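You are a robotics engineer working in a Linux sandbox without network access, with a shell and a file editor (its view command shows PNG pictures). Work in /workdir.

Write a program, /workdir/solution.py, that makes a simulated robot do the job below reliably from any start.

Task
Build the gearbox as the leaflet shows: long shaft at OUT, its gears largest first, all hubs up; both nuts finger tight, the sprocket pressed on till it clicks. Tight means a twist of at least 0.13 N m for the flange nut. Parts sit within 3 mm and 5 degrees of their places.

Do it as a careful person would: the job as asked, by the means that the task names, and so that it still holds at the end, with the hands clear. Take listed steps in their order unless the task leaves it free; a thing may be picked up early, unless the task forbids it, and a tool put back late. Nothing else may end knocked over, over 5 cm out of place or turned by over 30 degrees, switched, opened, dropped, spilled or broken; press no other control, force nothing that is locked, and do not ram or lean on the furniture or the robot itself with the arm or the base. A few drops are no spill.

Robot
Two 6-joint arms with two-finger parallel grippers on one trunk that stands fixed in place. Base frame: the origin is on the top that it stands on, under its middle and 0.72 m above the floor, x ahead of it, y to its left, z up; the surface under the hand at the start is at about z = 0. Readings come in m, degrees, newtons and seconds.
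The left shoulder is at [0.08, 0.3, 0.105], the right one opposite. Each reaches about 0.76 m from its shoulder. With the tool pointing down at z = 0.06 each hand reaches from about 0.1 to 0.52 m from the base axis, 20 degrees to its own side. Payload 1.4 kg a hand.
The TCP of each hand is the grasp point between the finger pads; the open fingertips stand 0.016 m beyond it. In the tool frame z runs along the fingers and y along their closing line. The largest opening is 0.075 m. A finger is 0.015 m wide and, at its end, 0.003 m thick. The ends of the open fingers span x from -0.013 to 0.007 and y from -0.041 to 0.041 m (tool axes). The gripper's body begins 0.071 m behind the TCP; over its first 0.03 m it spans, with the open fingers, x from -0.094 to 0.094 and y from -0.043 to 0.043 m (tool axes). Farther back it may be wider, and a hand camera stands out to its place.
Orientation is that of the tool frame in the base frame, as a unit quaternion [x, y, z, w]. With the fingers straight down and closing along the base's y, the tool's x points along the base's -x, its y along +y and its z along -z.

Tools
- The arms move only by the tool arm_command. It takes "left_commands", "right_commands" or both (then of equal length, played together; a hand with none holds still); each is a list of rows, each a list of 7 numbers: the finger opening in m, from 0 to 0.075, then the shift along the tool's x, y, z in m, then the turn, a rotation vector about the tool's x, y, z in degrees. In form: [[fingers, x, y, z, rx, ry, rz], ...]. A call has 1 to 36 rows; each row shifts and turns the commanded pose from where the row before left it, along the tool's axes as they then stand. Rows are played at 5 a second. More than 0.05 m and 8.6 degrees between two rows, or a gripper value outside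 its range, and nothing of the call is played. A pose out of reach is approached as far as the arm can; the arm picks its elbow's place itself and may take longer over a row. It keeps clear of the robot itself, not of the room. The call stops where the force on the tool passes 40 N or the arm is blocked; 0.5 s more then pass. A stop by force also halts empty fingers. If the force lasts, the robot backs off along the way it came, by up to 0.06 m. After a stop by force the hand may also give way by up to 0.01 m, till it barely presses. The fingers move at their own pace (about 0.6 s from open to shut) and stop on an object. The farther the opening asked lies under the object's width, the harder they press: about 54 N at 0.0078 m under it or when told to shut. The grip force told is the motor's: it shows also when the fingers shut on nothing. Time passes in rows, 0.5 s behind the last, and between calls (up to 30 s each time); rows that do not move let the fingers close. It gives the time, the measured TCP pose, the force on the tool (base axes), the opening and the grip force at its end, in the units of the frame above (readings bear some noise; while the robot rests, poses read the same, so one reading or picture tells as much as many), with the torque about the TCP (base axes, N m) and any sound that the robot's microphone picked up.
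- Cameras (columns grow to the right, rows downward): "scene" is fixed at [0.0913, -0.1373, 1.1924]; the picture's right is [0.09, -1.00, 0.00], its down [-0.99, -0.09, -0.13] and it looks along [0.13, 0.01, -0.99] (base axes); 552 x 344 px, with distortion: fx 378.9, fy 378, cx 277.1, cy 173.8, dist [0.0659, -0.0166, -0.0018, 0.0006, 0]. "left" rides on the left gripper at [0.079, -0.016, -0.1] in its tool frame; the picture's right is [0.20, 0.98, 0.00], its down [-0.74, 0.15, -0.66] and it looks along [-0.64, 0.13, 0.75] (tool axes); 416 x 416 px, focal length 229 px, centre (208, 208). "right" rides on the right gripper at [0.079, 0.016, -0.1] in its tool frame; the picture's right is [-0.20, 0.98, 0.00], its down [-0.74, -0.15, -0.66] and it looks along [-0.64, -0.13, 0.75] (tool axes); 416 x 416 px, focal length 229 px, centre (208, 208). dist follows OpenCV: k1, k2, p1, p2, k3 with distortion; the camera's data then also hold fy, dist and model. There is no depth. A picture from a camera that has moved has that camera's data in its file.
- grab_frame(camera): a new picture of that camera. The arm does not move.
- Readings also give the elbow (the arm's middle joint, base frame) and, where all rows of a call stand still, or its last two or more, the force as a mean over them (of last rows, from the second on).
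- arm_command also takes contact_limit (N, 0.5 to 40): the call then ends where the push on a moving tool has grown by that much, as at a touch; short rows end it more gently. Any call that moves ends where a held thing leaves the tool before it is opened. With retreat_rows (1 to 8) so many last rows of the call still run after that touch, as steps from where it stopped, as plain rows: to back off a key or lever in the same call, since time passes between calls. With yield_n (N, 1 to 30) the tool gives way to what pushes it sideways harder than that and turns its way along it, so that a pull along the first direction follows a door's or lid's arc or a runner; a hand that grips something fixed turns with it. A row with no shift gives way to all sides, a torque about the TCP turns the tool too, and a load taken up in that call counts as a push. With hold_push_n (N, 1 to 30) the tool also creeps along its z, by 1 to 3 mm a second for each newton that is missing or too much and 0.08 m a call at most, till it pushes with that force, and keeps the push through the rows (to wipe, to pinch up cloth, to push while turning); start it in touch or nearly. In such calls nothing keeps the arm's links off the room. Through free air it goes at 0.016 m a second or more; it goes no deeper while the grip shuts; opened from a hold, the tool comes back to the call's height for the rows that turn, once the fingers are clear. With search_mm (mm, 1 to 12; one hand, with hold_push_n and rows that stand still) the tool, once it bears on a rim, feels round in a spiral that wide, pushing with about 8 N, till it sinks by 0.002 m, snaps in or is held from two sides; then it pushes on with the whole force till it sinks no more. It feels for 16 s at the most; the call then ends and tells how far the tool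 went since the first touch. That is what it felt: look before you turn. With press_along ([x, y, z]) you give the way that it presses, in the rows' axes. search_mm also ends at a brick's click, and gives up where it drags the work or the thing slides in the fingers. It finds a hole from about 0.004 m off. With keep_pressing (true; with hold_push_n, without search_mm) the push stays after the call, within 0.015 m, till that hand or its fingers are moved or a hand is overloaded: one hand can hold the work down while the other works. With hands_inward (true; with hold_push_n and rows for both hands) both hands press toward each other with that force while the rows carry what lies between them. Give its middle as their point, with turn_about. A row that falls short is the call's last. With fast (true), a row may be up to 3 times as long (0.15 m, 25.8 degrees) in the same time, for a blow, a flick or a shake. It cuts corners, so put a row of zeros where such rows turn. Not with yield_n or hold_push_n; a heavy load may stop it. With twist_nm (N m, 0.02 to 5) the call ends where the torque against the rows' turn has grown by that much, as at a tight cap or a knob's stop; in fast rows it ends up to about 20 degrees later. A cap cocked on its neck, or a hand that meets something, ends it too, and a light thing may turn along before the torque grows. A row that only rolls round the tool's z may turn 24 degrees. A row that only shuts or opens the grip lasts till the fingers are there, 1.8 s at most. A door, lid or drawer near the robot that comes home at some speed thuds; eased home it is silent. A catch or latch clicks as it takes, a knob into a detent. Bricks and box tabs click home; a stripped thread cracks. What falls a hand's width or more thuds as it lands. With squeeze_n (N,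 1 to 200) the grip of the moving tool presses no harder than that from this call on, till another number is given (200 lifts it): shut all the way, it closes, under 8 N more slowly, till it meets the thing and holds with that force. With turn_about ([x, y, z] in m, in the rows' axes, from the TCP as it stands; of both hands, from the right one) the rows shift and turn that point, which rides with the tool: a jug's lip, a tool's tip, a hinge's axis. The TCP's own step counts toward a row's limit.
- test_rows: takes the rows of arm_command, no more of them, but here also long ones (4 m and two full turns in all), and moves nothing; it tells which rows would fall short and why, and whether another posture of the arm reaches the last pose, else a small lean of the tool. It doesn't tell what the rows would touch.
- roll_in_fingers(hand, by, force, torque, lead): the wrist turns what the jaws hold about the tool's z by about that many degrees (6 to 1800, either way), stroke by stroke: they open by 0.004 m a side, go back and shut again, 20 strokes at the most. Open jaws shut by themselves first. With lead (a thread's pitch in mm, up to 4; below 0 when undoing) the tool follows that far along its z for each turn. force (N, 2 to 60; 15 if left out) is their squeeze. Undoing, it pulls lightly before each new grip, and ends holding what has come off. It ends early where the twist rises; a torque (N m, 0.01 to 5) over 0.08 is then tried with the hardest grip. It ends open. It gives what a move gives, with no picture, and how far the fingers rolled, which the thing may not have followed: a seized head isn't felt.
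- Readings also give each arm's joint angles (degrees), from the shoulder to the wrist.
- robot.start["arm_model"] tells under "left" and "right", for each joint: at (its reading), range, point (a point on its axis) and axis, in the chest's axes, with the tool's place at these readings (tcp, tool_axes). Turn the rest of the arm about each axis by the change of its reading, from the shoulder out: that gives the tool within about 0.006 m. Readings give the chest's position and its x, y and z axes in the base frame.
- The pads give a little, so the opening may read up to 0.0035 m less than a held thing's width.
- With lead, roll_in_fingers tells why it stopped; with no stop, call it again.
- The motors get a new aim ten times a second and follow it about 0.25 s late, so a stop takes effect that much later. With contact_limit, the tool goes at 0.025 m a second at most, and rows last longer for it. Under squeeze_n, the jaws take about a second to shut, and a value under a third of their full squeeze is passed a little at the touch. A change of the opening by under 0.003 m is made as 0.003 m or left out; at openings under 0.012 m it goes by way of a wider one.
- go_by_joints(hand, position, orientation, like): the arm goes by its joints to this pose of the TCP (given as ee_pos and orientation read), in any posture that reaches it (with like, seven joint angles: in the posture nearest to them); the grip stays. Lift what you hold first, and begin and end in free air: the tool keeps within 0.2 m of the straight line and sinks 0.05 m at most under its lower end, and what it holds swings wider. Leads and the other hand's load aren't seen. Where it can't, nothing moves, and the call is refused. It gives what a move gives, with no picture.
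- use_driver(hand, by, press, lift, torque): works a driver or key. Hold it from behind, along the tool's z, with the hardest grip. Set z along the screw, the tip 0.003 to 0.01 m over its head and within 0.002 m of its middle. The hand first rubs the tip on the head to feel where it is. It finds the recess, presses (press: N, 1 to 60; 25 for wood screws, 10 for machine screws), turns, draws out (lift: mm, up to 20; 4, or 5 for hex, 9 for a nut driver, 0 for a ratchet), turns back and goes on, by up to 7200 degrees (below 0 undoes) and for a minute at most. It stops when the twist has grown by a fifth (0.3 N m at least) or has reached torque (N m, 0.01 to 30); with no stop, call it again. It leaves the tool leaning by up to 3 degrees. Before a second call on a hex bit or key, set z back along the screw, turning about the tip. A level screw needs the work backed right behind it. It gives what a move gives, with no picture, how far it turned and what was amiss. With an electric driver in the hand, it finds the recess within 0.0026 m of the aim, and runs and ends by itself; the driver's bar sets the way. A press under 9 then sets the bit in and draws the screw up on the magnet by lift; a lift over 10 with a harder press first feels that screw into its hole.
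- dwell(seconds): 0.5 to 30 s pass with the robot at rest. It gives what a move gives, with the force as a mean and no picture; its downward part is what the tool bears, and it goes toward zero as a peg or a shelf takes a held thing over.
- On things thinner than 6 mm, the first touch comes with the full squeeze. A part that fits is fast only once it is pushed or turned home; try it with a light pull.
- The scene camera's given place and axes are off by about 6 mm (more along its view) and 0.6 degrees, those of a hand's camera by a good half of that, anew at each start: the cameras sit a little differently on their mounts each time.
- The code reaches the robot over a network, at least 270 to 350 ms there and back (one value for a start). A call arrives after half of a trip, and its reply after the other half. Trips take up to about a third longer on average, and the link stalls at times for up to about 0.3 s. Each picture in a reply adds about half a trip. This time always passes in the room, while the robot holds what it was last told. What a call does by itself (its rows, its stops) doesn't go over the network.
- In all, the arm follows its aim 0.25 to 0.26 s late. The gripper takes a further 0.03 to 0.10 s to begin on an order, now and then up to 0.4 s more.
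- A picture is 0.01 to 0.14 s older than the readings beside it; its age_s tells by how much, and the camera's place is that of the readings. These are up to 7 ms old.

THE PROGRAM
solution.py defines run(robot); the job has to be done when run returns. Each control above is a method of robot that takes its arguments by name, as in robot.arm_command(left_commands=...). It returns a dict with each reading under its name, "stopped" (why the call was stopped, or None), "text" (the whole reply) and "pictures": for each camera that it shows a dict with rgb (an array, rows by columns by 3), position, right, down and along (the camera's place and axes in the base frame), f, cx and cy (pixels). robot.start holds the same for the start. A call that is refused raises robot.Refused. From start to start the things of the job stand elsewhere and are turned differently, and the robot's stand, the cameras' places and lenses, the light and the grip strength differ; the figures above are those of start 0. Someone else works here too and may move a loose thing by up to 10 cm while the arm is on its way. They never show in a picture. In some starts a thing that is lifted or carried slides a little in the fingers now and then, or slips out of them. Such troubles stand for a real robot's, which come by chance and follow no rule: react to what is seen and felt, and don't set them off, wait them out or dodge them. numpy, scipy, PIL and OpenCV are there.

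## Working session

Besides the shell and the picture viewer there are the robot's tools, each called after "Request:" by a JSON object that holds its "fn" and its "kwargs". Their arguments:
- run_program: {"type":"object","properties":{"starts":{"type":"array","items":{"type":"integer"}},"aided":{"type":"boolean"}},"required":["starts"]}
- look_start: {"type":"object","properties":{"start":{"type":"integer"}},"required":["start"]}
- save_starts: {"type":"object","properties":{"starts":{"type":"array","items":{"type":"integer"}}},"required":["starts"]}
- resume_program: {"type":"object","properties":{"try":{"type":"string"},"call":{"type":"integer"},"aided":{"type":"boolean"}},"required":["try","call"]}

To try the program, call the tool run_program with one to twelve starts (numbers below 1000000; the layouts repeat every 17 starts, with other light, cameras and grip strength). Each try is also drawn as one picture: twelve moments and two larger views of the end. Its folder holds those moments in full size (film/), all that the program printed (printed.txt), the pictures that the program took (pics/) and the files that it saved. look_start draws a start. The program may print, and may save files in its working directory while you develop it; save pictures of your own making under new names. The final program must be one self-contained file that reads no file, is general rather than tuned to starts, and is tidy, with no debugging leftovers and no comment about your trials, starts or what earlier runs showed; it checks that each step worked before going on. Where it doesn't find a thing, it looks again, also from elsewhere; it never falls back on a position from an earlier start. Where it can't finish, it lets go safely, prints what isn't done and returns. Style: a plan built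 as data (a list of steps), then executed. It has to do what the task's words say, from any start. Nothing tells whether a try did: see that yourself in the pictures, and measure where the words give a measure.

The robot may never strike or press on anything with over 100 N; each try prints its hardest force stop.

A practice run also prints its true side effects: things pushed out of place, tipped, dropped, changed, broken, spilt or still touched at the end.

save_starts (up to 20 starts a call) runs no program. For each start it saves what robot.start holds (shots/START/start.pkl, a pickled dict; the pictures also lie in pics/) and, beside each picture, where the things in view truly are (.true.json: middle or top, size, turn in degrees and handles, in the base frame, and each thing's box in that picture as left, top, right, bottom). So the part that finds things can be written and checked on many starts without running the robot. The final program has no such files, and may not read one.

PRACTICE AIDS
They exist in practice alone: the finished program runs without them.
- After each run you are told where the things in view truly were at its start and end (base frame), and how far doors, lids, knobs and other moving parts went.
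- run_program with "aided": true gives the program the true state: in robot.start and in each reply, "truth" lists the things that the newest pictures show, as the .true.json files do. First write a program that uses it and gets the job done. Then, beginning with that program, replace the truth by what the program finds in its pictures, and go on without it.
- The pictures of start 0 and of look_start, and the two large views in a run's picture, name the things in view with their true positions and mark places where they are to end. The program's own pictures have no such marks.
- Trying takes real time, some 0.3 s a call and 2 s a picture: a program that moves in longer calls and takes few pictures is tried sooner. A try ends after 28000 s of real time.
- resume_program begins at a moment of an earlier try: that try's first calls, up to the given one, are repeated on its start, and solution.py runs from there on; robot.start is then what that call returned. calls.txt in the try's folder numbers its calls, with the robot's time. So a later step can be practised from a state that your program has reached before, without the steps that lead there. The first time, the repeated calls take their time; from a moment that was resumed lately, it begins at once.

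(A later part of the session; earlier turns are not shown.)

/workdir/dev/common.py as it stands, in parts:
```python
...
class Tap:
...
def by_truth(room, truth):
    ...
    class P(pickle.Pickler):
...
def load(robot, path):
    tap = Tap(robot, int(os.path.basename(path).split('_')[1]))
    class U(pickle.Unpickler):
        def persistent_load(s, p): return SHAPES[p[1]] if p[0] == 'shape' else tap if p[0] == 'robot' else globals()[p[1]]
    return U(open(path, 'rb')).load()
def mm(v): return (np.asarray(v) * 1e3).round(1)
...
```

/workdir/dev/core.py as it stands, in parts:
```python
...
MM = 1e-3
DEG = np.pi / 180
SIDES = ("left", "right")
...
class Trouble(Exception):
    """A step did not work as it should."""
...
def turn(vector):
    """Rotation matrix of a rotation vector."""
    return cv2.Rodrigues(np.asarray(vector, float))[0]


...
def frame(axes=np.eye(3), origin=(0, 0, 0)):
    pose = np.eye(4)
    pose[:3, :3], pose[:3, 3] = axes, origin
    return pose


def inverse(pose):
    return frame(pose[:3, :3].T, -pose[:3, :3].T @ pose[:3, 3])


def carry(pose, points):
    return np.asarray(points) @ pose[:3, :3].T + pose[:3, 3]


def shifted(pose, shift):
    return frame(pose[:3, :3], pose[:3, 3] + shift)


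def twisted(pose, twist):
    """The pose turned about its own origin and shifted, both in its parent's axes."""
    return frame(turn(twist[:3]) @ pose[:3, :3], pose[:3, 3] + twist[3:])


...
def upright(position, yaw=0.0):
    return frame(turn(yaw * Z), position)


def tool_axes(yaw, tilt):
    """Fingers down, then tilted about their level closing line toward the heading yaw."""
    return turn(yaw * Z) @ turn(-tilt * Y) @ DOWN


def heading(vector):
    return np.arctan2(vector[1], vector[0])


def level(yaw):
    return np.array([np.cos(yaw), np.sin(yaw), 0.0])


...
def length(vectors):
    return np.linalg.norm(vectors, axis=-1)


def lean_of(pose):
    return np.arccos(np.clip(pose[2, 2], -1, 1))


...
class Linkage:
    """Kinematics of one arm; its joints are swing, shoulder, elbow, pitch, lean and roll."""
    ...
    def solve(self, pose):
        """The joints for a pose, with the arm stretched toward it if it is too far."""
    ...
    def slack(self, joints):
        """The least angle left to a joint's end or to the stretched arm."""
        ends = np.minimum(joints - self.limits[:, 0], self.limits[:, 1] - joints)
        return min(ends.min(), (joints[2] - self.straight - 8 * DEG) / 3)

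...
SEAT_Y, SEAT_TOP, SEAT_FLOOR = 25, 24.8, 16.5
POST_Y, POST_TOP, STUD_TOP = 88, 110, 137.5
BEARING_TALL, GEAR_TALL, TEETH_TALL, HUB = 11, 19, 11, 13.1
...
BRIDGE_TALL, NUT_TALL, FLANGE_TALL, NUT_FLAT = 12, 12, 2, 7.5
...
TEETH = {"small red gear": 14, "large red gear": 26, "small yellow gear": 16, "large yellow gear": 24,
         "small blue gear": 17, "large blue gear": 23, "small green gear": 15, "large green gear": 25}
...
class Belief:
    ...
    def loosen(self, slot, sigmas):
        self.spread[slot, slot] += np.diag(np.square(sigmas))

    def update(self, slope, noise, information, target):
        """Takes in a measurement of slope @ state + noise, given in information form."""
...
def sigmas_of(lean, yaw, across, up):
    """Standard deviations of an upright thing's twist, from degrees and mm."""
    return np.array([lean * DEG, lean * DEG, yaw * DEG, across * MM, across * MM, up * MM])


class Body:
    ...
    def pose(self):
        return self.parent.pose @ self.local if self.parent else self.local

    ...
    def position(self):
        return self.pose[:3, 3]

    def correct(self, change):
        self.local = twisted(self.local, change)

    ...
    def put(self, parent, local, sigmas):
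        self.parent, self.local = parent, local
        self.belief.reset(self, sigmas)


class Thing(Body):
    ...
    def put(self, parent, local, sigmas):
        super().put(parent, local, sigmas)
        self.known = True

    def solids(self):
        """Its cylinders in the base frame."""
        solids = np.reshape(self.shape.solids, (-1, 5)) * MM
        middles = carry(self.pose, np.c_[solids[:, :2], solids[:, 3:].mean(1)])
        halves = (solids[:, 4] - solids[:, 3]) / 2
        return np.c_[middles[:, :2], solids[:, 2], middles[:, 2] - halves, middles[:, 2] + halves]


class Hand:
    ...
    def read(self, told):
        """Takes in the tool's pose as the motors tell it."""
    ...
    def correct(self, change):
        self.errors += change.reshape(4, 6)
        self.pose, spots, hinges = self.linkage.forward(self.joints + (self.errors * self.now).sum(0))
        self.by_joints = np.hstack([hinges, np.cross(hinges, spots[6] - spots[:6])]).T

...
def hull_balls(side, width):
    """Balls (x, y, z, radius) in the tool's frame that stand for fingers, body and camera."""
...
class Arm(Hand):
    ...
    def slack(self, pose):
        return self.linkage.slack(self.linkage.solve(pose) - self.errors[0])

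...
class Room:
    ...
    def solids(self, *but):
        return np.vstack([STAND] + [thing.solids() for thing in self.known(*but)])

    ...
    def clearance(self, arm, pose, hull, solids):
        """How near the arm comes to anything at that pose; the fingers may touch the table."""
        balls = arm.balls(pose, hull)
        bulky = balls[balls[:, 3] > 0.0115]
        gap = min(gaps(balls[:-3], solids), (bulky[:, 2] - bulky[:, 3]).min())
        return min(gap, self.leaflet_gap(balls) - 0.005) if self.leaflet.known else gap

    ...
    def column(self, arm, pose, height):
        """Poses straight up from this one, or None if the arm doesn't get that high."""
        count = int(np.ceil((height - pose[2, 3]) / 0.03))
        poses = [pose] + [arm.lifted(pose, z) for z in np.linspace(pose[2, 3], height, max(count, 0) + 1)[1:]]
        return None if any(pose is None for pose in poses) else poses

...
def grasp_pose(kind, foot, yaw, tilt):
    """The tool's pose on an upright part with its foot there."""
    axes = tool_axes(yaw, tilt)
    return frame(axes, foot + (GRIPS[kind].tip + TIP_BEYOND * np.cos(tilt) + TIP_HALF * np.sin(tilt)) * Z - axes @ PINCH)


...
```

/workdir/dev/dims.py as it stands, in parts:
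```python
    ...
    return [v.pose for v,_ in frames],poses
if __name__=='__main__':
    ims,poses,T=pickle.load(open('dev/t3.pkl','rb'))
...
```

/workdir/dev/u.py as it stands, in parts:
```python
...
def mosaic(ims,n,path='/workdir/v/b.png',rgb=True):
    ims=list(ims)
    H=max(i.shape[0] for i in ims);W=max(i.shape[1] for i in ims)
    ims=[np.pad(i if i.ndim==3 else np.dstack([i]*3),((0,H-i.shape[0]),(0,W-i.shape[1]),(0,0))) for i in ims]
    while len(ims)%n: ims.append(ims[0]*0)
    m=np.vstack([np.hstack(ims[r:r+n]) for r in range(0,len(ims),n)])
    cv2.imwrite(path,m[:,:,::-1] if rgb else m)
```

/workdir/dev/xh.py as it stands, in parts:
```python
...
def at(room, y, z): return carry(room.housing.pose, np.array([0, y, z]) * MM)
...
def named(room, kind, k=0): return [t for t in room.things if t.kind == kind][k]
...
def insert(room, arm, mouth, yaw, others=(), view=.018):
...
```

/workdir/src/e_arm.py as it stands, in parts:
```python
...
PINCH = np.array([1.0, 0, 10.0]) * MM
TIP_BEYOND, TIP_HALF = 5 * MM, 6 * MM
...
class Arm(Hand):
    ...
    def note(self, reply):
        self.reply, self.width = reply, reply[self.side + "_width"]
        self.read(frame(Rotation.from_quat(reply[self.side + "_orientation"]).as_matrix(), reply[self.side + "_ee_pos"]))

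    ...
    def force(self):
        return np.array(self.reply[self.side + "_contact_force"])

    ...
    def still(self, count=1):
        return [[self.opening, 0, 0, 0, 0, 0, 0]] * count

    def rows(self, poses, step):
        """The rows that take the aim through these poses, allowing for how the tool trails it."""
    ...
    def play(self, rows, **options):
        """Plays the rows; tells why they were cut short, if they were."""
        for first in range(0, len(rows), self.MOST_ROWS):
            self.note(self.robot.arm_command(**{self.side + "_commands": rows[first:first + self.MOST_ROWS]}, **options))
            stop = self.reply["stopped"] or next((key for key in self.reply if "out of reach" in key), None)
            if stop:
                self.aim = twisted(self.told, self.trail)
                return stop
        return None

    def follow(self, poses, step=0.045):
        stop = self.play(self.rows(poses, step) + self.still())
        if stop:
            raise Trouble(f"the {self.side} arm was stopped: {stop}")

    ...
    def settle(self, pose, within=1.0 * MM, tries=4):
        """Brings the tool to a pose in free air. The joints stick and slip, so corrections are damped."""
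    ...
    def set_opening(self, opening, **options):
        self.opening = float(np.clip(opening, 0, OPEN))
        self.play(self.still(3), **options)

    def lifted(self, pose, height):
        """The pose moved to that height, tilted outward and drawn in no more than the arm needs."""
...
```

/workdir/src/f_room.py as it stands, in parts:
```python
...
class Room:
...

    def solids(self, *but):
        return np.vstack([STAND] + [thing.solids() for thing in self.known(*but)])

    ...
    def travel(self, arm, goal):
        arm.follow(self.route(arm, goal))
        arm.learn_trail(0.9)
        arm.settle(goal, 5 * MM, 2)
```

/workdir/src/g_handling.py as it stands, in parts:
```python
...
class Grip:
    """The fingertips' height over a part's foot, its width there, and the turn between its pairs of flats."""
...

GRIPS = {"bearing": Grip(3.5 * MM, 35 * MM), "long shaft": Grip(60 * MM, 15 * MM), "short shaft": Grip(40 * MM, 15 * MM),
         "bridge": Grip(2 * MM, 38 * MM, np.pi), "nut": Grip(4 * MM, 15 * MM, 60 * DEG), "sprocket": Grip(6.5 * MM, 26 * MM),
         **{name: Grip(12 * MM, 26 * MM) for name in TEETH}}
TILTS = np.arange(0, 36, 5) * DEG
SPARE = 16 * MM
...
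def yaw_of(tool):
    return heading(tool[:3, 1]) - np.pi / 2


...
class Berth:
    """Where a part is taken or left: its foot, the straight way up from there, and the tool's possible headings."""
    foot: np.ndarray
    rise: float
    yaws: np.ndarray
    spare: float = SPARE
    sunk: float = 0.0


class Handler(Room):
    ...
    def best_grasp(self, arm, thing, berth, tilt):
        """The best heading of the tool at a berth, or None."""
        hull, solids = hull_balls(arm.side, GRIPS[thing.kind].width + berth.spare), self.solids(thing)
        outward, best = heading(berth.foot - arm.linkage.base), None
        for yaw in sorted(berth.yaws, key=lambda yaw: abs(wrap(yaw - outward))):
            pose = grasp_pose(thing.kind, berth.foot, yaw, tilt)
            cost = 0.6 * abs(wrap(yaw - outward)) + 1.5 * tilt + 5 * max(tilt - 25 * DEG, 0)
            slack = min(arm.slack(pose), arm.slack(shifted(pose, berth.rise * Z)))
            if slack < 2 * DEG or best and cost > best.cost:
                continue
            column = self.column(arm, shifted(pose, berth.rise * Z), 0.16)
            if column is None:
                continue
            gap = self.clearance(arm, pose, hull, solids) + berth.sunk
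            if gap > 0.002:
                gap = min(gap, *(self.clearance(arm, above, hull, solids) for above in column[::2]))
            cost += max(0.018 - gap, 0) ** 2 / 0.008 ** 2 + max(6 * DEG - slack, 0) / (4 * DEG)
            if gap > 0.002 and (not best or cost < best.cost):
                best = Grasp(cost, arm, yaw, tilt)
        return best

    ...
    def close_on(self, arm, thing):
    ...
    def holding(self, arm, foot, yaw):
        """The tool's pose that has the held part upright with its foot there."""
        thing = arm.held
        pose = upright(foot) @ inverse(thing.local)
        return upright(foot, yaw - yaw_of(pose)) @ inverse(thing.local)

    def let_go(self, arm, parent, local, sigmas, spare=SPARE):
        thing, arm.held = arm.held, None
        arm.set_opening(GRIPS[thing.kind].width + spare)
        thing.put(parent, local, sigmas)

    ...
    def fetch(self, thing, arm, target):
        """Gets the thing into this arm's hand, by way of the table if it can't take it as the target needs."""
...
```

Request:
{"fn": "run_program", "kwargs": {"starts": [6,1], "aided": true}}

```text
start 6: the program crashed; ended at 34 s after 16 calls; force stops 0; side effects: none; picture: runs/014_start6/film.png
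truly, at the start (base frame, m): ball bearing middle [0.676, 0.404, 0.006], turned 92.0 degrees; short input shaft middle [0.51, 0.388, 0.059], turned -90.0 degrees; ball bearing middle [0.599, 0.61, 0.006], turned 85.0 degrees; long output shaft middle [0.51, 0.332, 0.07], turned -90.0 degrees; small red-hubbed gear middle [0.145, 0.248, 0.01], turned 4.0 degrees; large red-hubbed gear middle [0.226, -0.164, 0.01], turned -102.0 degrees; small yellow-hubbed gear middle [0.457, 0.438, 0.01], turned -91.0 degrees; large yellow-hubbed gear middle [0.157, -0.032, 0.01], turned 171.0 degrees; large blue-hubbed gear middle [0.284, 0.479, 0.01], turned 68.0 degrees; small blue-hubbed gear middle [0.337, -0.249, 0.01], turned 58.0 degrees; large green-hubbed gear middle [0.386, 0.331, 0.01], turned 52.0 degrees; small green-hubbed gear middle [0.368, -0.045, 0.01], turned -6.0 degrees; bearing bridge middle [0.239, 0.115, 0.006], turned -39.0 degrees; flange nut middle [0.505, 0.175, 0.006], turned 148.0 degrees; flange nut middle [0.338, -0.116, 0.006], turned 119.0 degrees; drive sprocket middle [0.493, 0.065, 0.008], turned 176.0 degrees
truly, at the end (base frame, m): ball bearing middle [0.676, 0.404, 0.006], turned 92.0 degrees; short input shaft middle [0.51, 0.388, 0.059], turned -90.0 degrees; ball bearing middle [0.599, 0.61, 0.006], turned 85.0 degrees; long output shaft middle [0.51, 0.332, 0.07], turned -90.0 degrees; small red-hubbed gear middle [0.145, 0.248, 0.01], turned 4.0 degrees; large red-hubbed gear middle [0.226, -0.164, 0.01], turned -102.0 degrees; small yellow-hubbed gear middle [0.457, 0.438, 0.01], turned -91.0 degrees; large yellow-hubbed gear middle [0.157, -0.032, 0.01], turned 171.0 degrees; large blue-hubbed gear middle [0.284, 0.479, 0.01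], turned 68.0 degrees; small blue-hubbed gear middle [0.337, -0.249, 0.01], turned 58.0 degrees; small green-hubbed gear middle [0.368, -0.045, 0.01], turned -6.0 degrees; bearing bridge middle [0.239, 0.115, 0.006], turned -39.0 degrees; flange nut middle [0.505, 0.175, 0.006], turned 148.0 degrees; flange nut middle [0.338, -0.116, 0.006], turned 119.0 degrees; drive sprocket middle [0.493, 0.065, 0.008], turned 176.0 degrees; leaflet middle [0.691, 0.12, 0.133], turned -89.0 degrees
far [True]
far [True]
far [True]
== saved 16 cal
TROUBLE found no way to take the bearing
Traceback (most recent call last):
  File "solution.py", line 1434, in run
    tried(room, do_bearing, arm, named(room, 'bearing', 0), -25)
    ~~~~~^^^^^^^^^^^^^^^^^^^^^^^^^^^^^^^^^^^^^^^^^^^^^^^^^^^^^^^
  File "solution.py", line 1319, in tried
    fn(room, arm, th, *a); save(room, th.kind.replace(' ', '-')); return
    ~~^^^^^^^^^^^^^^^^^^^
  File "solution.py", line 1281, in do_bearing
    leave = room.fetch(b, arm, Berth(at(room, y, 22), .02, hy + np.arange(-30, 31, 15) * DEG, .008, .008))
  File "solution.py", line 1160, in fetch
    raise Trouble(f"found no way to take the {thing.kind}")
<run_path>.Trouble: found no way to take the bearing

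start 1: the program crashed; ended at 269 s after 146 calls; force stops 0; side effects: none; picture: runs/014_start1/film.png
truly, at the start (base frame, m): ball bearing middle [0.493, 0.189, 0.006], turned -162.0 degrees; short input shaft middle [0.51, -0.012, 0.059], turned -90.0 degrees; ball bearing middle [0.519, -0.181, 0.006], turned 48.0 degrees; long output shaft middle [0.51, -0.068, 0.07], turned -90.0 degrees; small red-hubbed gear middle [0.175, -0.01, 0.01], turned 73.0 degrees; large red-hubbed gear middle [0.341, -0.628, 0.01], turned -23.0 degrees; small yellow-hubbed gear middle [0.393, 0.052, 0.01], turned -96.0 degrees; large yellow-hubbed gear middle [0.257, -0.534, 0.01], turned 89.0 degrees; large blue-hubbed gear middle [0.309, 0.111, 0.01], turned 17.0 degrees; small blue-hubbed gear middle [0.357, -0.54, 0.01], turned 82.0 degrees; large green-hubbed gear middle [0.311, -0.088, 0.01], turned -148.0 degrees; small green-hubbed gear middle [0.424, -0.461, 0.01], turned -119.0 degrees; bearing bridge middle [0.279, -0.306, 0.006], turned 102.0 degrees; flange nut middle [0.482, -0.261, 0.006], turned 174.0 degrees; flange nut middle [0.407, -0.38, 0.006], turned -158.0 degrees; drive sprocket middle [0.492, -0.382, 0.008], turned -9.0 degrees
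truly, at the end (base frame, m): ball bearing middle [0.395, -0.215, 0.022], turned 63.0 degrees; short input shaft middle [0.395, -0.215, 0.067], turned -73.0 degrees; ball bearing middle [0.395, -0.265, 0.025], turned -11.0 degrees; long output shaft middle [0.388, -0.272, 0.081], turned -100.0 degrees; small red-hubbed gear middle [0.175, -0.01, 0.01], turned 73.0 degrees; large red-hubbed gear middle [0.341, -0.628, 0.01], turned -23.0 degrees; small yellow-hubbed gear middle [0.393, 0.052, 0.01], turned -96.0 degrees; large yellow-hubbed gear middle [0.257, -0.534, 0.01], turned 89.0 degrees; large blue-hubbed gear middle [0.309, 0.111, 0.01], turned 17.0 degrees; small blue-hubbed gear middle [0.357, -0.54, 0.01], turned 82.0 degrees; large green-hubbed gear middle [0.311, -0.088, 0.01], turned -148.0 degrees; small green-hubbed gear middle [0.424, -0.461, 0.01], turned -119.0 degrees; bearing bridge middle [0.279, -0.306, 0.006], turned 102.0 degrees; flange nut middle [0.482, -0.261, 0.006], turned 174.0 degrees; flange nut middle [0.407, -0.38, 0.006], turned -158.0 degrees; drive sprocket middle [0.492, -0.382, 0.008], turned -9.0 degrees
0.0337 
  after [True] [ 0.3  0.9 -0.   0.1 24.7 16.6] ([0.395, -0.215, 0.022], [0.016, 0.027], 0, 63.0)
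== saved 92 bearing
short shaft fetched 0.0141 15.332748912199643 29.999999999999996 1.2314812672489746
  look [True] [ -0.8   0.8 -74.5  -7.5  25.2  41.2] [21.7 -0.1 48. ] ([0.388, -0.215, 0.094], [0.04, 0.147], 2, -73.0) []
  look [True] [ 0.2 -1.1  5.5] ([0.395, -0.217, 0.085], [0.032, 0.139], 1, -74.0)
  look [True] [ 0.1 -0.6  5.5] ([0.395, -0.216, 0.085], [0.032, 0.138], 1, -74.0)
   push to 20.4 None [  0.3  -0.1 -74.8   1.1  25.6  21.1] [ 0.6  0.  -1.5] 0.0141 
   push to 7.9 None [  0.4  -0.1 -74.9   1.8  24.6  14. ] [-1.1  0.9  4.3] 0.0141 
  after [False] [ 0.   0.   0.   0.  25.  13.5] ([0.395, -0.215, 0.067], [0.014, 0.12], 0, -73.0)
== saved 120 short-shaft
long shaft fetched 0.0143 0.3597959119683291 25.0 0.7154421931739418
  look [True] [  -0.9    0.8 -104.7   -3.7  -25.4   41.6] [27.9 -0.1 71. ] ([0.392, -0.266, 0.105], [0.041, 0.169], 1, -104.0) []
  look [True] [ 0.8 -0.4  5.9] ([0.395, -0.266, 0.097], [0.033, 0.161], 0, -104.0)
  look [True] [ 0.9 -0.4  5.9] ([0.395, -0.266, 0.097], [0.033, 0.161], 0, -104.0)
  look [True] [-0.6 -1.4  5.5] ([0.394, -0.266, 0.097], [0.033, 0.161], 0, -104.0)
   push to 20.4 None [   0.1   -0.3 -104.9    1.1  -25.5   25.6] [1.9 0.3 1.7] 0.0143 
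   spiral None [   0.3   -0.3 -104.8    1.1  -25.9   25.4] [ 0.   0.3 -0.2]
   push to 7.9 None [   1.    -0.8 -104.9    1.2  -25.4   25.2] [-0.5  0.4  6.7] 0.0143 
  after [False] [  0.    0.    0.    0.  -25.   13.5] ([0.388, -0.272, 0.081], [0.015, 0.147], 9, -100.0)
== saved 146 long-shaft
TROUBLE found no way to take the bridge
Traceback (most recent call last):
  File "solution.py", line 1439, in run
    tried(room, do_bridge, arm, named(room, 'bridge'))
    ~~~~~^^^^^^^^^^^^^^^^^^^^^^^^^^^^^^^^^^^^^^^^^^^^^
  File "solution.py", line 1319, in tried
    fn(room, arm, th, *a); save(room, th.kind.replace(' ', '-')); return
    ~~^^^^^^^^^^^^^^^^^^^
  File "solution.py", line 1344, in do_bridge
    leave = room.fetch(b, arm, Berth(at(room, 0, 110), .042, hy() + np.array([-90, 90]) * DEG, .008))
  File "solution.py", line 1160, in fetch
    raise Trouble(f"found no way to take the {thing.kind}")
<run_path>.Trouble: found no way to take the bridge
```

```bash
cd /workdir; head -30 runs/014_start1/printed.txt | cut -c1-200; ls -la --time-style=full-iso runs/014_start6 runs/014_start1 | awk '{print $7,$9}' | cut -c1-8,19-; python -c "
import sys;sys.path.insert(0,'dev')
from u import *
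import glob
fs=sorted(glob.glob('runs/014_start1/pics/*_right.png'))
print(len(fs),[f.split('/')[-1][:3] for f in fs])
mosaic([cv2.resize(cv2.imread(f)[:300,40:376],None,fx=1.4,fy=1.4,interpolation=cv2.INTER_CUBIC) for f in [fs[-20],fs[-18],fs[-13],fs[-12],fs[-8],fs[-5],fs[-4],fs[-2],fs[-1]]],3,rgb=False)"
```

```text
far [True]
far [True]
far [True]
== saved 16 cal
bearing fetched 0.0335 30.608856998429378 0.0 0.3874802016251118
TROUBLE the right arm was stopped: stopped in row 4 (right hand): the held thing left the tool; the commanded pose is now the measured one
relocate [{'name': 'ball bearing', 'centre': [0.517, -0.185, 0.006], 'size': [0.035, 0.035, 0.011], 'yaw': 63.0, 'tilt': 0, 'foot_top_z': [0.0, 0.011]}]
bearing fetched 0.0337 30.62478532836007 0.0 0.3875058019424185
  look [True] [  0.6  -0.3 -11.8  -0.4 -28.1  39.3] [ 1.  -0.1 17.5] ([0.394, -0.268, 0.044], [0.038, 0.05], 1, -11.0) []
  look [True] [-1.  0.  4.] ([0.393, -0.265, 0.034], [0.028, 0.04], 1, -11.0)
  look [True] [ 0.1 -0.1  5.5] ([0.394, -0.265, 0.035], [0.029, 0.041], 1, -11.0)
   push to 17.7 None [ -0.2  -0.3 -11.6   1.5 -24.5  21.5] [1.5 0.4 0.6] 0.0337 
   push to 13.9 None [ -0.2  -0.3 -11.6   1.6 -24.5  21.2] [0.9 0.1 3.2] 0.0337 
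  after [True] [  5.3  -3.2   0.   -0.  -25.2  21.5] ([0.395, -0.265, 0.025], [0.016, 0.035], 10, -10.0)
== saved 52 bearing
bearing fetched 0.0337 -29.446949359032715 0.0 0.7833437738382674
  look [True] [-0.7 -0.3 63.4 -0.7 19.1 44.7] [ 1.6  0.  18.4] ([0.394, -0.221, 0.05], [0.044, 0.056], 0, 64.0) []
  look [True] [-0.5 -1.9  3.8] ([0.394, -0.217, 0.034], [0.028, 0.04], 1, 63.0)
  look [True] [-0.1 -0.3  5.6] ([0.394, -0.215, 0.036], [0.03, 0.042], 1, 63.0)
   push to 17.7 None [ 0.1 -0.4 62.9  1.3 26.7 22.3] [ 0.6 -0.8  2.5] 0.0337 
   push to 13.9 None [-0.2 -0.4 62.8  1.  25.1 19.1] [2.2 0.  3.6] 0.0337 
  after [True] [ 0.3  0.9 -0.   0.1 24.7 16.6] ([0.395, -0.215, 0.022], [0.016, 0.027], 0, 63.0)
== saved 92 bearing
short shaft fetched 0.0141 15.332748912199643 29.999999999999996 1.2314812672489746
  look [True] [ -0.8   0.8 -74.5  -7.5  25.2  41.2] [21.7 -0.1 48. ] ([0.388, -0.215, 0.094], [0.04, 0.147], 2, -73.0) []
  look [True] [ 0.2 -1.1  5.5] ([0.395, -0.217, 0.085], [0.032, 0.139], 1, -74.0)
  look [True] [ 0.1 -0.6  5.5] ([0.395, -0.216, 0.085], [0.032, 0.138], 1, -74.0)
   push to 20.4 None [  0.3  -0.1 -74.8   1.1  25.6  21.1] [ 0.6  0.  -1.5] 0.0141 
   push to 7.9 None [  0.4  -0.1 -74.9   1.8  24.6  14. ] [-1.1  0.9  4.3] 0.0141 
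  after [False] [ 0.   0.   0.   0.  25.  13.5] ([0.395, -0.215, 0.067], [0.014, 0.12], 0, -73.0)
 
 
02:58:31 .
02:54:50 ..
00:00:00 calls.txt
02:58:31 film
00:00:00 film.png
02:58:23 pics
02:58:24 printed.txt
02:58:23 replies.txt
02:58:24 shots.pkl
02:54:49 solution.py
02:57:43 state_120_short-shaft.pkl
02:58:23 state_146_long-shaft.pkl
02:55:13 state_16_cal.pkl
02:56:02 state_52_bearing.pkl
02:57:03 state_92_bearing.pkl
 
 
 
02:55:17 .
02:54:50 ..
00:00:00 calls.txt
02:55:17 film
00:00:00 film.png
02:55:12 pics
02:55:12 printed.txt
02:55:12 replies.txt
02:55:12 shots.pkl
02:54:50 solution.py
02:55:12 state_16_cal.pkl
32 ['000', '013', '016', '018', '021', '024', '027', '042', '046', '052', '057', '059', '067', '094', '096', '101', '106', '109', '116', '120', '123', '135', '139', '141', '148', '152', '155', '163', '165', '167', '169', '177']
```

View /workdir/v/b.png

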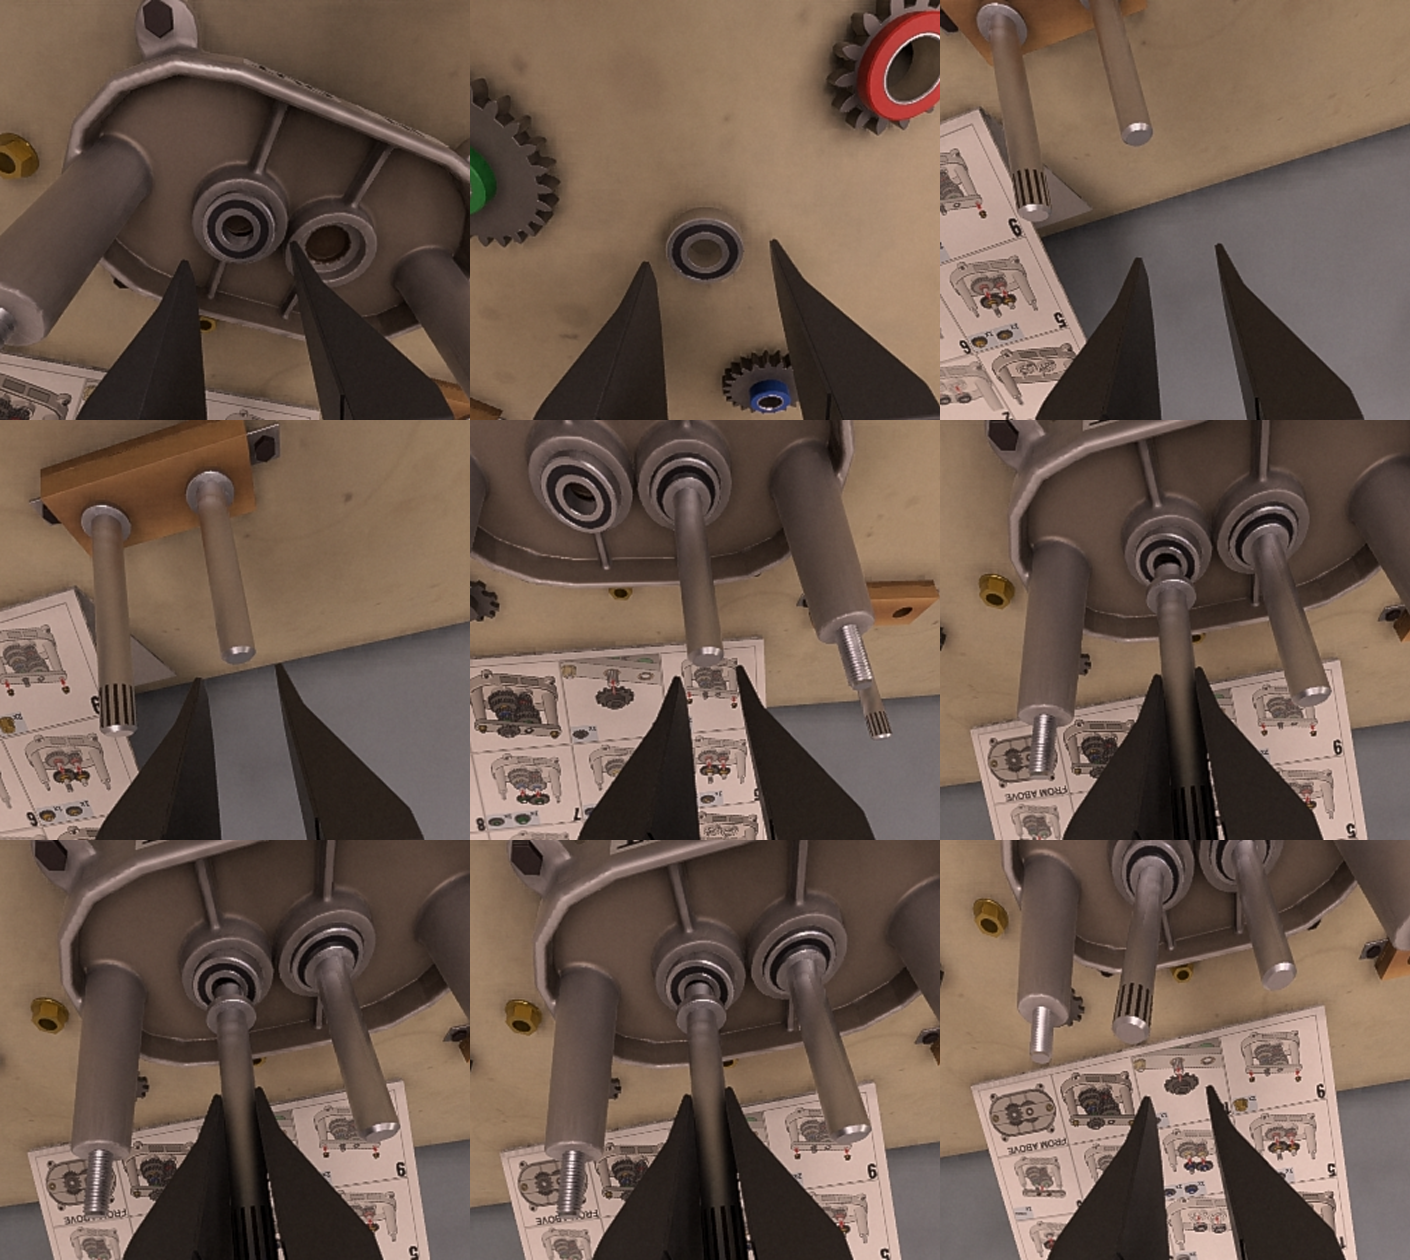

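```bash
cd /workdir; cat > dev/off.py <<'E'
import sys,os;sys.path.insert(0,'/workdir/dev')
import numpy as np
def env(*tails):
    import glob
    src=''.join(open(f).read() for f in sorted(glob.glob('/workdir/src/*.py')))
    src+=''.join('\n\n'+open('/workdir/dev/'+t).read() for t in tails)
    import types
    m=types.ModuleType('sol'); sys.modules['sol']=m
    open('/tmp/sol_env.py','w').write(src)
    exec(compile(src,'/tmp/sol_env.py','exec'),m.__dict__); return m
class Null:
    start={}; Refused=Exception
E
cat > dev/t9.py <<'E'
from off import *
os.chdir('/tmp'); globals().update(vars(env('common.py','xh.py')))
room=load(Null(),'/workdir/runs/014_start6/state_16_cal.pkl')
arm=room.arms[0]
print(arm.errors[0]/DEG)
for k in (0,1):
  b=named(room,'bearing',k); print(b.position,length(b.position[:2]-arm.linkage.base[:2]))
  o=heading(b.position-arm.linkage.base)
  for t in range(25,66,5):
    p=grasp_pose('bearing',b.position,o,t*DEG)
    print(t,arm.slack(p)/DEG,arm.slack(shifted(p,.025*Z))/DEG,room.column(arm,shifted(p,.025*Z),.16) is not None,mm(room.clearance(arm,p,hull_balls('left',.051),room.solids(b))),(arm.linkage.solve(p)/DEG).round())
room=load(Null(),'/workdir/runs/014_start1/state_146_long-shaft.pkl')
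arm=room.arms[1]; b=named(room,'bridge')
print(arm.errors[0]/DEG)
for t in range(0,36,5):
  for y in (-90,90):
    p=grasp_pose('bridge',at(room,0,110),y*DEG,t*DEG)
    q=grasp_pose('bridge',b.position,heading(b.pose[:3,0])+y*DEG,t*DEG)
    print(t,y,*[(round(arm.slack(p)/DEG),round(arm.slack(shifted(p,r*Z))/DEG),mm(room.clearance(arm,p,hull_balls('right',w),room.solids(b))).item()) for p,r,w in ((p,.042,.046),(q,.025,.054))])
E
cd dev; python t9.py
```

```text
[ 0.21 -0.59  0.11 -0.07 -0.74  1.56]
[0.6  0.61 0.  ] 0.6216520087637455
25 -2.704172462545283 -2.704172462545283 True 40.0 [ 30.  74. -76. -23.  -0.  -0.]
30 -2.704172462545283 -2.704172462545283 True 40.0 [ 30.  74. -76. -28.   0.  -0.]
35 1.2679345270476297 -2.704172462545283 True 33.9 [ 30.  69. -64. -39.   0.  -0.]
40 9.099729830981769 7.246141665055003 True 22.1 [ 30.  58. -41. -57.   0.   0.]
45 13.466196788562813 12.207428044832612 True 9.9 [ 30.  52. -28. -69.   0.   0.]
50 16.80628191872519 15.830857246751966 True -2.5 [ 30.  48. -18. -81.   0.   0.]
55 19.54502264929728 18.763700221720214 True -15.0 [ 30.  46.  -9. -91.  -0.  -0.]
60 21.841186077874074 21.219202915450662 True -27.5 [  30.   44.   -3. -102.    0.    0.]
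65 23.765337834762146 23.289152579162288 True -40.1 [  30.   44.    3. -112.    0.    0.]
[0.68 0.4  0.  ] 0.6246022894610618
25 -2.704172462545283 -2.704172462545283 True -31.0 [ 10.  74. -76. -23.  -0.  -0.]
30 -2.704172462545283 -2.704172462545283 True -31.6 [ 10.  74. -76. -28.   0.   0.]
35 -2.704172462545283 -2.704172462545283 True -31.8 [ 10.  75. -76. -33.  -0.  -0.]
40 8.384843614517282 6.403337964876011 True -31.5 [ 10.  59. -43. -56.   0.  -0.]
45 12.942653858939774 11.648716152932792 True -30.1 [ 10.  53. -29. -69.  -0.  -0.]
50 16.366475703127758 15.375742453738194 True -29.5 [ 10.  49. -19. -80.  -0.  -0.]
55 19.153002713014093 18.36408511493844 True -28.7 [ 10.  47. -11. -91.   0.   0.]
60 21.4797222646704 20.85391790230638 True -28.7 [  10.   45.   -4. -101.    0.    0.]
65 23.424595444390363 22.9466243807074 True -40.1 [  10.   44.    2. -111.    0.    0.]
[-0.41 -2.45  6.65 -3.45  1.24 -1.86]
0 -90 (7, -3, 16.2) (35, 28, 6.7)
0 90 (6, -4, 18.8) (24, 24, 12.2)
5 -90 (6, -4, 16.3) (35, 29, 8.1)
5 90 (7, -3, 19.4) (19, 19, 11.6)
10 -90 (4, -6, 16.6) (35, 29, 9.1)
10 90 (7, -3, 20.1) (15, 15, 11.1)
15 -90 (2, -8, 17.1) (36, 29, 9.8)
15 90 (8, -2, 19.8) (11, 11, 10.5)
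20 -90 (0, -10, 17.7) (36, 29, 10.6)
20 90 (8, -2, 18.9) (6, 6, 10.0)
25 -90 (-3, -13, 18.6) (35, 29, 11.5)
25 90 (8, -2, 18.2) (2, 2, 9.5)
30 -90 (-6, -16, 19.7) (31, 28, 12.5)
30 90 (8, -2, 17.5) (-3, -3, 8.9)
35 -90 (-9, -19, 20.6) (27, 27, 13.3)
35 90 (7, -2, 17.0) (-8, -8, 8.0)
```

```bash
cd /workdir; python - <<'E'
s=open('src/g_handling.py').read()
s=s.replace('"bearing": Grip(3.5 * MM','"bearing": Grip(5 * MM')
s=s.replace("TILTS = np.arange(0, 36, 5) * DEG","TILTS = np.arange(0, 46, 5) * DEG")
s=s.replace('''    spare: float = SPARE
    sunk: float = 0.0
''','''    spare: float = SPARE
    sunk: float = 0.0
    tilts: tuple = (0.0, np.pi)
''')
s=s.replace('''        hull, solids = hull_balls(arm.side, GRIPS[thing.kind].width + berth.spare), self.solids(thing)
        outward, best''','''        if not berth.tilts[0] <= tilt <= berth.tilts[1]:
            return None
        hull, solids = hull_balls(arm.side, GRIPS[thing.kind].width + berth.spare), self.solids(thing)
        outward, best''')
open('src/g_handling.py','w').write(s)
E
cat > src/h_assembly.py <<'E'


# ------------------------------------------------------------------ assembly

SHAFT_FOOT, GEAR_FOOT, SPROCKET_FOOT, NUT_FOOT = 14, 31, 124, POST_TOP + BRIDGE_TALL
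CLOSE_FIT = 8 * MM
SLIDE = sigmas_of(1.5, 1.5, 0.7, 1.0)
STROKE = 60 * DEG


def tip_pose(point, yaw, tilt):
    """The tool's pose with the tips of the shut fingers on a point."""
    axes = tool_axes(yaw, tilt)
    return frame(axes, point + (TIP_BEYOND * np.cos(tilt) + TIP_HALF * np.sin(tilt)) * Z - axes @ PINCH)


class Builder(Handler):
    """Fits the parts, with the arm that stands nearer to the housing."""

    @property
    def arm(self):
        return min(self.arms, key=lambda arm: length(arm.linkage.base - self.housing.position))

    @property
    def ahead(self):
        return heading(self.housing.pose[:3, 0])

    def place(self, y, z):
        return carry(self.housing.pose, np.array([0, y, z]) * MM)

    def height(self, thing):
        return (thing.position[2] - self.housing.position[2]) / MM

    def frontal(self, y, z, rise=0.02, sunk=0.0):
        """A berth between the posts, which the tool reaches from the front."""
        return Berth(self.place(y, z), rise, self.ahead + np.arange(-45, 46, 7.5) * DEG, CLOSE_FIT, sunk)

    # ----- moves that the steps share

    def check_hold(self, *others):
        """Looks how the part now sits in the fingers."""
        part = self.arm.held
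        for doubt in (1, 3):
            self.belief.loosen(part.slot, doubt * SLIDE)
            if self.look(self.arm, part, *others)[0]:
                return
        raise Trouble(f"the {part.kind} is not in the fingers as it was taken")

    def line_up(self, held_at, *others):
        """Brings the held part just over its hole or pin; held_at(rise) is the tool's pose that high over it."""
        for _ in range(3):
            self.arm.settle(held_at(5 * MM), 0.8 * MM, 3)
            self.look(self.arm, self.arm.held, *others)
            if length((self.arm.held.position - (held_at(0) @ self.arm.held.local)[:3, 3])[:2]) < 0.7 * MM:
                break

    def approach(self, held_at, *others, over=0.018):
        arm = self.arm
        self.travel(arm, arm.lifted(held_at(0), held_at(over)[2, 3]))
        self.check_hold(*others)
        self.line_up(held_at, *others)

    def push(self, poses, step=2 * MM):
        """Aims through these poses, which the soft arm follows as far as it can; gives the held part's height."""
        self.arm.follow(poses, step, 2)
        return self.height(self.arm.held)

    def enter(self, held_at, *others):
        """Starts the held part into its hole or onto its pin, feeling round if it lands on the rim."""
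        def entered(poses, step):
            self.push(poses, step)
            return self.arm.held.position[2] < (held_at(-2.5 * MM) @ self.arm.held.local)[2, 3]

        for _ in range(3):
            low = held_at(-8 * MM)
            spiral = [shifted(low, min(turns + 2, 16) / 16 * 3 * MM * level(1.05 * turns)) for turns in range(20)]
            if entered([held_at(-7 * MM)], 2 * MM) or entered(spiral + [low], 0.01):
                return
            self.arm.follow([held_at(9 * MM)])
            self.check_hold(*others)
            self.line_up(held_at, *others)
        raise Trouble(f"the {self.arm.held.kind} does not go in")

    def release(self, y, z, sigmas, rise=0.03):
        """Eases off, opens and draws back."""
        arm = self.arm
        arm.follow([shifted(arm.pose, -MM * Z)])
        own = heading(arm.held.pose[:3, 0]) - self.ahead
        self.let_go(arm, self.housing, upright(np.array([0, y, z]) * MM, own), sigmas, CLOSE_FIT)
        arm.follow([arm.lifted(arm.pose, arm.pose[2, 3] + rise * share) for share in (0.5, 1)], 0.015)

    def lies_home(self, part, y, z, sigmas, within=2.5):
        """Looks whether the part lies level at its place; None if it isn't seen."""
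        part.put(self.housing, upright(np.array([0, y, z]) * MM, heading(part.local[:3, 0])), sigmas)
        if not self.look(self.arm, part)[0]:
            return None
        if self.height(part) > z + within or lean_of(part.local) > 3.5 * DEG:
            return False
        part.put(self.housing, upright(np.array([0, y, z]) * MM, heading(part.local[:3, 0])), sigmas_of(0.5, 2, 0.3, 0.3))
        return True

    def press(self, point, grasp, depth):
        """Presses on a point with the tips of the shut fingers."""
        arm, pose = self.arm, tip_pose(point, grasp.yaw, grasp.tilt)
        start, opening, arm.opening = arm.pose, arm.opening, 0.0
        arm.follow([shifted(pose, 0.012 * Z)])
        arm.settle(shifted(pose, 0.006 * Z), MM, 2)
        arm.follow([shifted(pose, -depth * Z)], 3 * MM, 2)
        arm.follow([shifted(pose, 0.012 * Z), start], 0.015)
        arm.set_opening(opening)

    # ----- the steps

    def seat_bearing(self, bearing, y, z):
        grasp = self.fetch(bearing, self.arm, self.frontal(y, 21, sunk=0.008))

        def held_at(rise):
            return self.holding(self.arm, self.place(y, SEAT_TOP) + rise * Z, grasp.yaw)

        self.approach(held_at)
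        self.enter(held_at)
        self.push([held_at(-11 * MM)])
        self.release(y, z, sigmas_of(5, 0, 0.4, 2))
        for attempt in range(6):
            state = self.lies_home(bearing, y, z, sigmas_of(5, 0, 0.4, 2), 1.7)
            if state:
                return
            high = heading(-bearing.pose[:3, 2]) if state is False else self.ahead + attempt * 2.4
            self.press(self.place(y, z + BEARING_TALL + 2) + 13.5 * MM * level(high), grasp, 10 * MM)
        raise Trouble("the bearing does not lie flat in its seat")

    def stand_shaft(self, shaft, y, z):
        grasp = self.fetch(shaft, self.arm, self.frontal(y, z))
        self.arm.follow([shifted(self.arm.pose, 0.022 * Z)], 4 * MM)

        def held_at(rise):
            return self.holding(self.arm, self.place(y, SEAT_FLOOR + BEARING_TALL) + rise * Z, grasp.yaw)

        self.approach(held_at)
        self.enter(held_at)
        for sway in (0, 1, 2):
            home = held_at(-19 * MM)
            rocking = [twisted(home, np.r_[sway * DEG * level(angle), 0, 0, 0]) for angle in range(7 * bool(sway))]
            if self.push(rocking + [home]) < z + 3:
                return self.release(y, z, sigmas_of(0.5, 0, 0.3, 0.3), 0.07)
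        raise Trouble(f"the {shaft.kind} does not go down into its bearing")

    def shaft_at(self, y):
        return self.named("long shaft" if y < 0 else "short shaft")

    def over_shaft(self, shaft, grasp):
        def held_at(rise):
            return self.holding(self.arm, carry(shaft.pose, (shaft.shape.tall + 1.5 * MM) * Z) + rise * Z, grasp.yaw)
        return held_at

    def add_gear(self, gear, y, z):
        """The first gear of the lowest pair may slide down the last bit by itself; all others are led into mesh."""
        arm, shaft = self.arm, self.shaft_at(y)
        low = z + 5 if z > GEAR_FOOT or y > 0 else z + 20
        grasp = self.fetch(gear, arm, self.frontal(y, low, shaft.shape.tall + (SHAFT_FOOT + 8 - low) * MM))
        self.belief.loosen(shaft.slot, sigmas_of(0.3, 0, 0, 0))
        self.approach(self.over_shaft(shaft, grasp), shaft, over=0.03)
        self.enter(self.over_shaft(shaft, grasp), shaft)
        for _ in range(3):
            self.lower_gear(gear, grasp, y, z, low)
            self.release(y, z, sigmas_of(2, 0, 0.6, 4))
            if self.lies_home(gear, y, z, sigmas_of(2, 0, 0.6, 4), 3.5):
                return
            arm.settle(grasp_pose(gear.kind, self.place(y, max(self.height(gear), low)), grasp.yaw, grasp.tilt), 1.2 * MM, 4)
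            self.close_on(arm, gear)
        raise Trouble(f"the {gear.kind} does not come down to its place")

    def lower_gear(self, gear, grasp, y, z, low):
        """Pushes the gear down; where tooth meets tooth, lifts it, turns it a third of a tooth and pushes again."""
        def held(height, turned):
            return self.holding(self.arm, self.place(y, height), grasp.yaw + turned * 2 * np.pi / TEETH[gear.kind])

        self.arm.follow([held(low + 10, 0)], 0.01, 0)
        last = 0
        for turned in (0, 1 / 3, -1 / 3, 1 / 6, -1 / 6):
            lifting = [held(z + 15, last), held(z + 15, turned)] if turned else []
            if self.push(lifting + [held(low - 4, turned)], 4 * MM) < low + 1.5:
                return
            last = turned

    def lay_bridge(self, bridge, y, z):
        arm = self.arm
        grasp = self.fetch(bridge, arm, Berth(self.place(y, z), 0.012, self.ahead + np.array([-90, 90]) * DEG, CLOSE_FIT, tilts=(0, 31 * DEG)))
        mouth = SHAFT_FOOT + self.shaft_at(-1).shape.tall / MM + 1.5

        def held_at(rise):
            """Lengthwise over the studs, rolled about its length as far as the wrist needs up there."""
            along = level(self.ahead + np.pi / 2)
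            goal = upright(self.place(y, mouth) + rise * Z, self.ahead + np.pi * round((heading(bridge_in_hand) + grasp.yaw - self.ahead) / np.pi))
            poses = [twisted(goal, np.r_[-along * roll, 0, 0, 0]) @ inverse(bridge.local) for roll in np.arange(0, 20, 0.5) * DEG]
            return next((pose for pose in poses if arm.slack(pose) > 1.5 * DEG), poses[-1])

        bridge_in_hand = level(heading(bridge.pose[:3, 0]) - yaw_of(arm.pose))
        self.approach(held_at, over=0.016)
        self.enter(held_at)
        for sway in (0, 1, 2):
            home = held_at((z - mouth - 5) * MM)
            rocking = [shifted(home, sway * MM * level(angle)) for angle in range(7 * bool(sway))]
            if self.push([held_at(-depth * MM) for depth in (12, 18, 24) if not sway] + rocking + [home], 3 * MM) < z + 2:
                break
        self.release(y, z, sigmas_of(1, 0.5, 0.6, 3), 0.02)
        if not self.lies_home(bridge, y, z, sigmas_of(1, 0.5, 0.6, 3)):
            raise Trouble("the bridge does not lie on the posts")
E
python - <<'E'
s=open('/workdir/src/e_arm.py').read()
s=s.replace('''    def follow(self, poses, step=0.045):
        stop = self.play(self.rows(poses, step) + self.still())''','''    def follow(self, poses, step=0.045, rest=1):
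        stop = self.play(self.rows(poses, step) + self.still(rest))''')
open('/workdir/src/e_arm.py','w').write(s)
s=open('/workdir/src/f_room.py').read()
s=s.replace('''    def solids(self, *but):''','''    def named(self, kind):
        return next(thing for thing in self.things if thing.kind == kind)

    def solids(self, *but):''')
open('/workdir/src/f_room.py','w').write(s)
E
cat > dev/fake.py <<'E'
"""kinematic stand-in for the robot: checks the planner on all layouts"""
from off import *
import u, time
os.makedirs('/tmp/fk',exist_ok=True); os.chdir('/tmp/fk'); M=env('common.py','xs.py'); globals().update({k:v for k,v in vars(M).items() if not k.startswith('__')})
class Fake:
    Refused=RuntimeError
    def __init__(s,i):
        s.start=u.start(i); s.start['truth']=fulltruth(i); s.t=0; s.n=0; s.truth=s.start['truth']
        s.L={k:Linkage(s.start,k) for k in SIDES}
        s.P={k:frame(Rotation.from_quat(s.start[k+'_orientation']).as_matrix(),s.start[k+'_ee_pos']) for k in SIDES}
    def arm_command(s,**a):
        side='left' if 'left_commands' in a else 'right'; rows=a[side+'_commands']; stop=None
        for r in rows:
            p=s.P[side]@frame(turn(np.array(r[4:])*DEG),r[1:4]); s.t+=.2
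            if s.L[side].slack(s.L[side].solve(p))<-.5*DEG: stop='out of reach %s'%(s.L[side].solve(p)/DEG).round(); break
            s.P[side]=p
        s.t+=.9; s.n+=1; p=s.P[side]
        return {'stopped':stop,side+'_width':rows[-1][0] or s.w,side+'_orientation':Rotation.from_matrix(p[:3,:3]).as_quat(),side+'_ee_pos':p[:3,3],side+'_contact_force':[0,0,0]}
def fulltruth(i):
    import json
    T=json.load(open('/workdir/dev/layouts.json'))
    return T[str(i)]
def trial(i,seed):
    rb=Fake(i); room=Builder(rb); by_truth(room,rb.truth); rng=np.random.default_rng(seed)
    for a in room.arms:
        if seed: a.errors[0]=rng.normal(0,2.8,6)*DEG; a.correct(np.zeros(24))
    picks=[]
    def look(arm,*th): rb.t+=.4; return [True]*len(th)
    room.look=look
    co=room.close_on
    def close(arm,th): rb.w=GRIPS[th.kind].width; picks.append('%s%d'%(arm.side[0],np.arccos(-arm.pose[2,2])/DEG+.5)); co(arm,th)
    room.close_on=close
    out=[]; t0=time.process_time()
    for kind,k,fn,y,z in STEPS:
        th=[t for t in room.things if t.kind==kind][k]; picks.clear()
        try: getattr(room,fn)(th,y,z); out.append('+'.join(picks))
        except Trouble as e:
            out.append('[%s %s: %s]'%(kind,mm(th.position[:2]),str(e)[:70]))
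            for a in room.arms: a.held=None
            th.put(room.housing,upright(np.array([0,y,z])*MM),sigmas_of(1,1,1,1))
            for a in room.arms:
                p=rb.P[a.side]=frame(tool_axes(0,20*DEG),a.linkage.base*[1,1,0]+[.2,0,.22]); a.read(p); a.aim=p
    print(i,seed,'t=%d cpu=%d'%(rb.t,time.process_time()-t0),' '.join(out),flush=True)
if __name__=='__main__':
    for i in eval(sys.argv[1]): trial(i,int(sys.argv[2]) and int(sys.argv[2])*100+i)
E
cat > dev/xs.py <<'E'
STEPS = [('bearing', 0, 'seat_bearing', -25, 16.5), ('bearing', 1, 'seat_bearing', 25, 16.5), ('short shaft', 0, 'stand_shaft', 25, 14), ('long shaft', 0, 'stand_shaft', -25, 14)]
STEPS += [(n, 0, 'add_gear', y, 31 + 19 * lv) for n, y, lv in [('large red gear', -25, 0), ('small red gear', 25, 0), ('large yellow gear', -25, 1), ('small yellow gear', 25, 1), ('large blue gear', 25, 2), ('small blue gear', -25, 2), ('large green gear', 25, 3), ('small green gear', -25, 3)]]
STEPS += [('bridge', 0, 'lay_bridge', 0, 110)]
E
python - <<'E'
import sys;sys.path.insert(0,'/workdir/dev')
from u import *
import collections
out={}
for i in range(17):
    T=[]
    for f in sorted(glob.glob(f'/workdir/shots/{i}/pics/*.true.json')):
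        for t in json.load(open(f))['things']:
            if not any(t['name']==o['name'] and t['centre']==o['centre'] for o in T): T.append({k:t[k] for k in ('name','centre','yaw','foot_top_z')})
    c=collections.Counter(t['name'] for t in T)
    print(i,len(T),[k for k in ('flange nut','ball bearing') if c[k]!=2],c['drive sprocket'],sum('gear' in k for k in c))
    out[i]=T
json.dump(out,open('/workdir/dev/layouts.json','w'))
E
```

```text
0 16 [] 1 7
1 16 [] 1 8
2 16 [] 1 8
3 16 [] 0 8
4 16 [] 1 8
5 16 [] 1 8
6 16 [] 1 8
7 16 [] 1 8
8 16 [] 1 8
9 16 [] 1 8
10 16 [] 1 8
11 16 [] 1 8
12 16 [] 1 7
13 16 ['flange nut'] 1 8
14 16 [] 1 8
15 16 [] 1 8
16 16 [] 1 8
```

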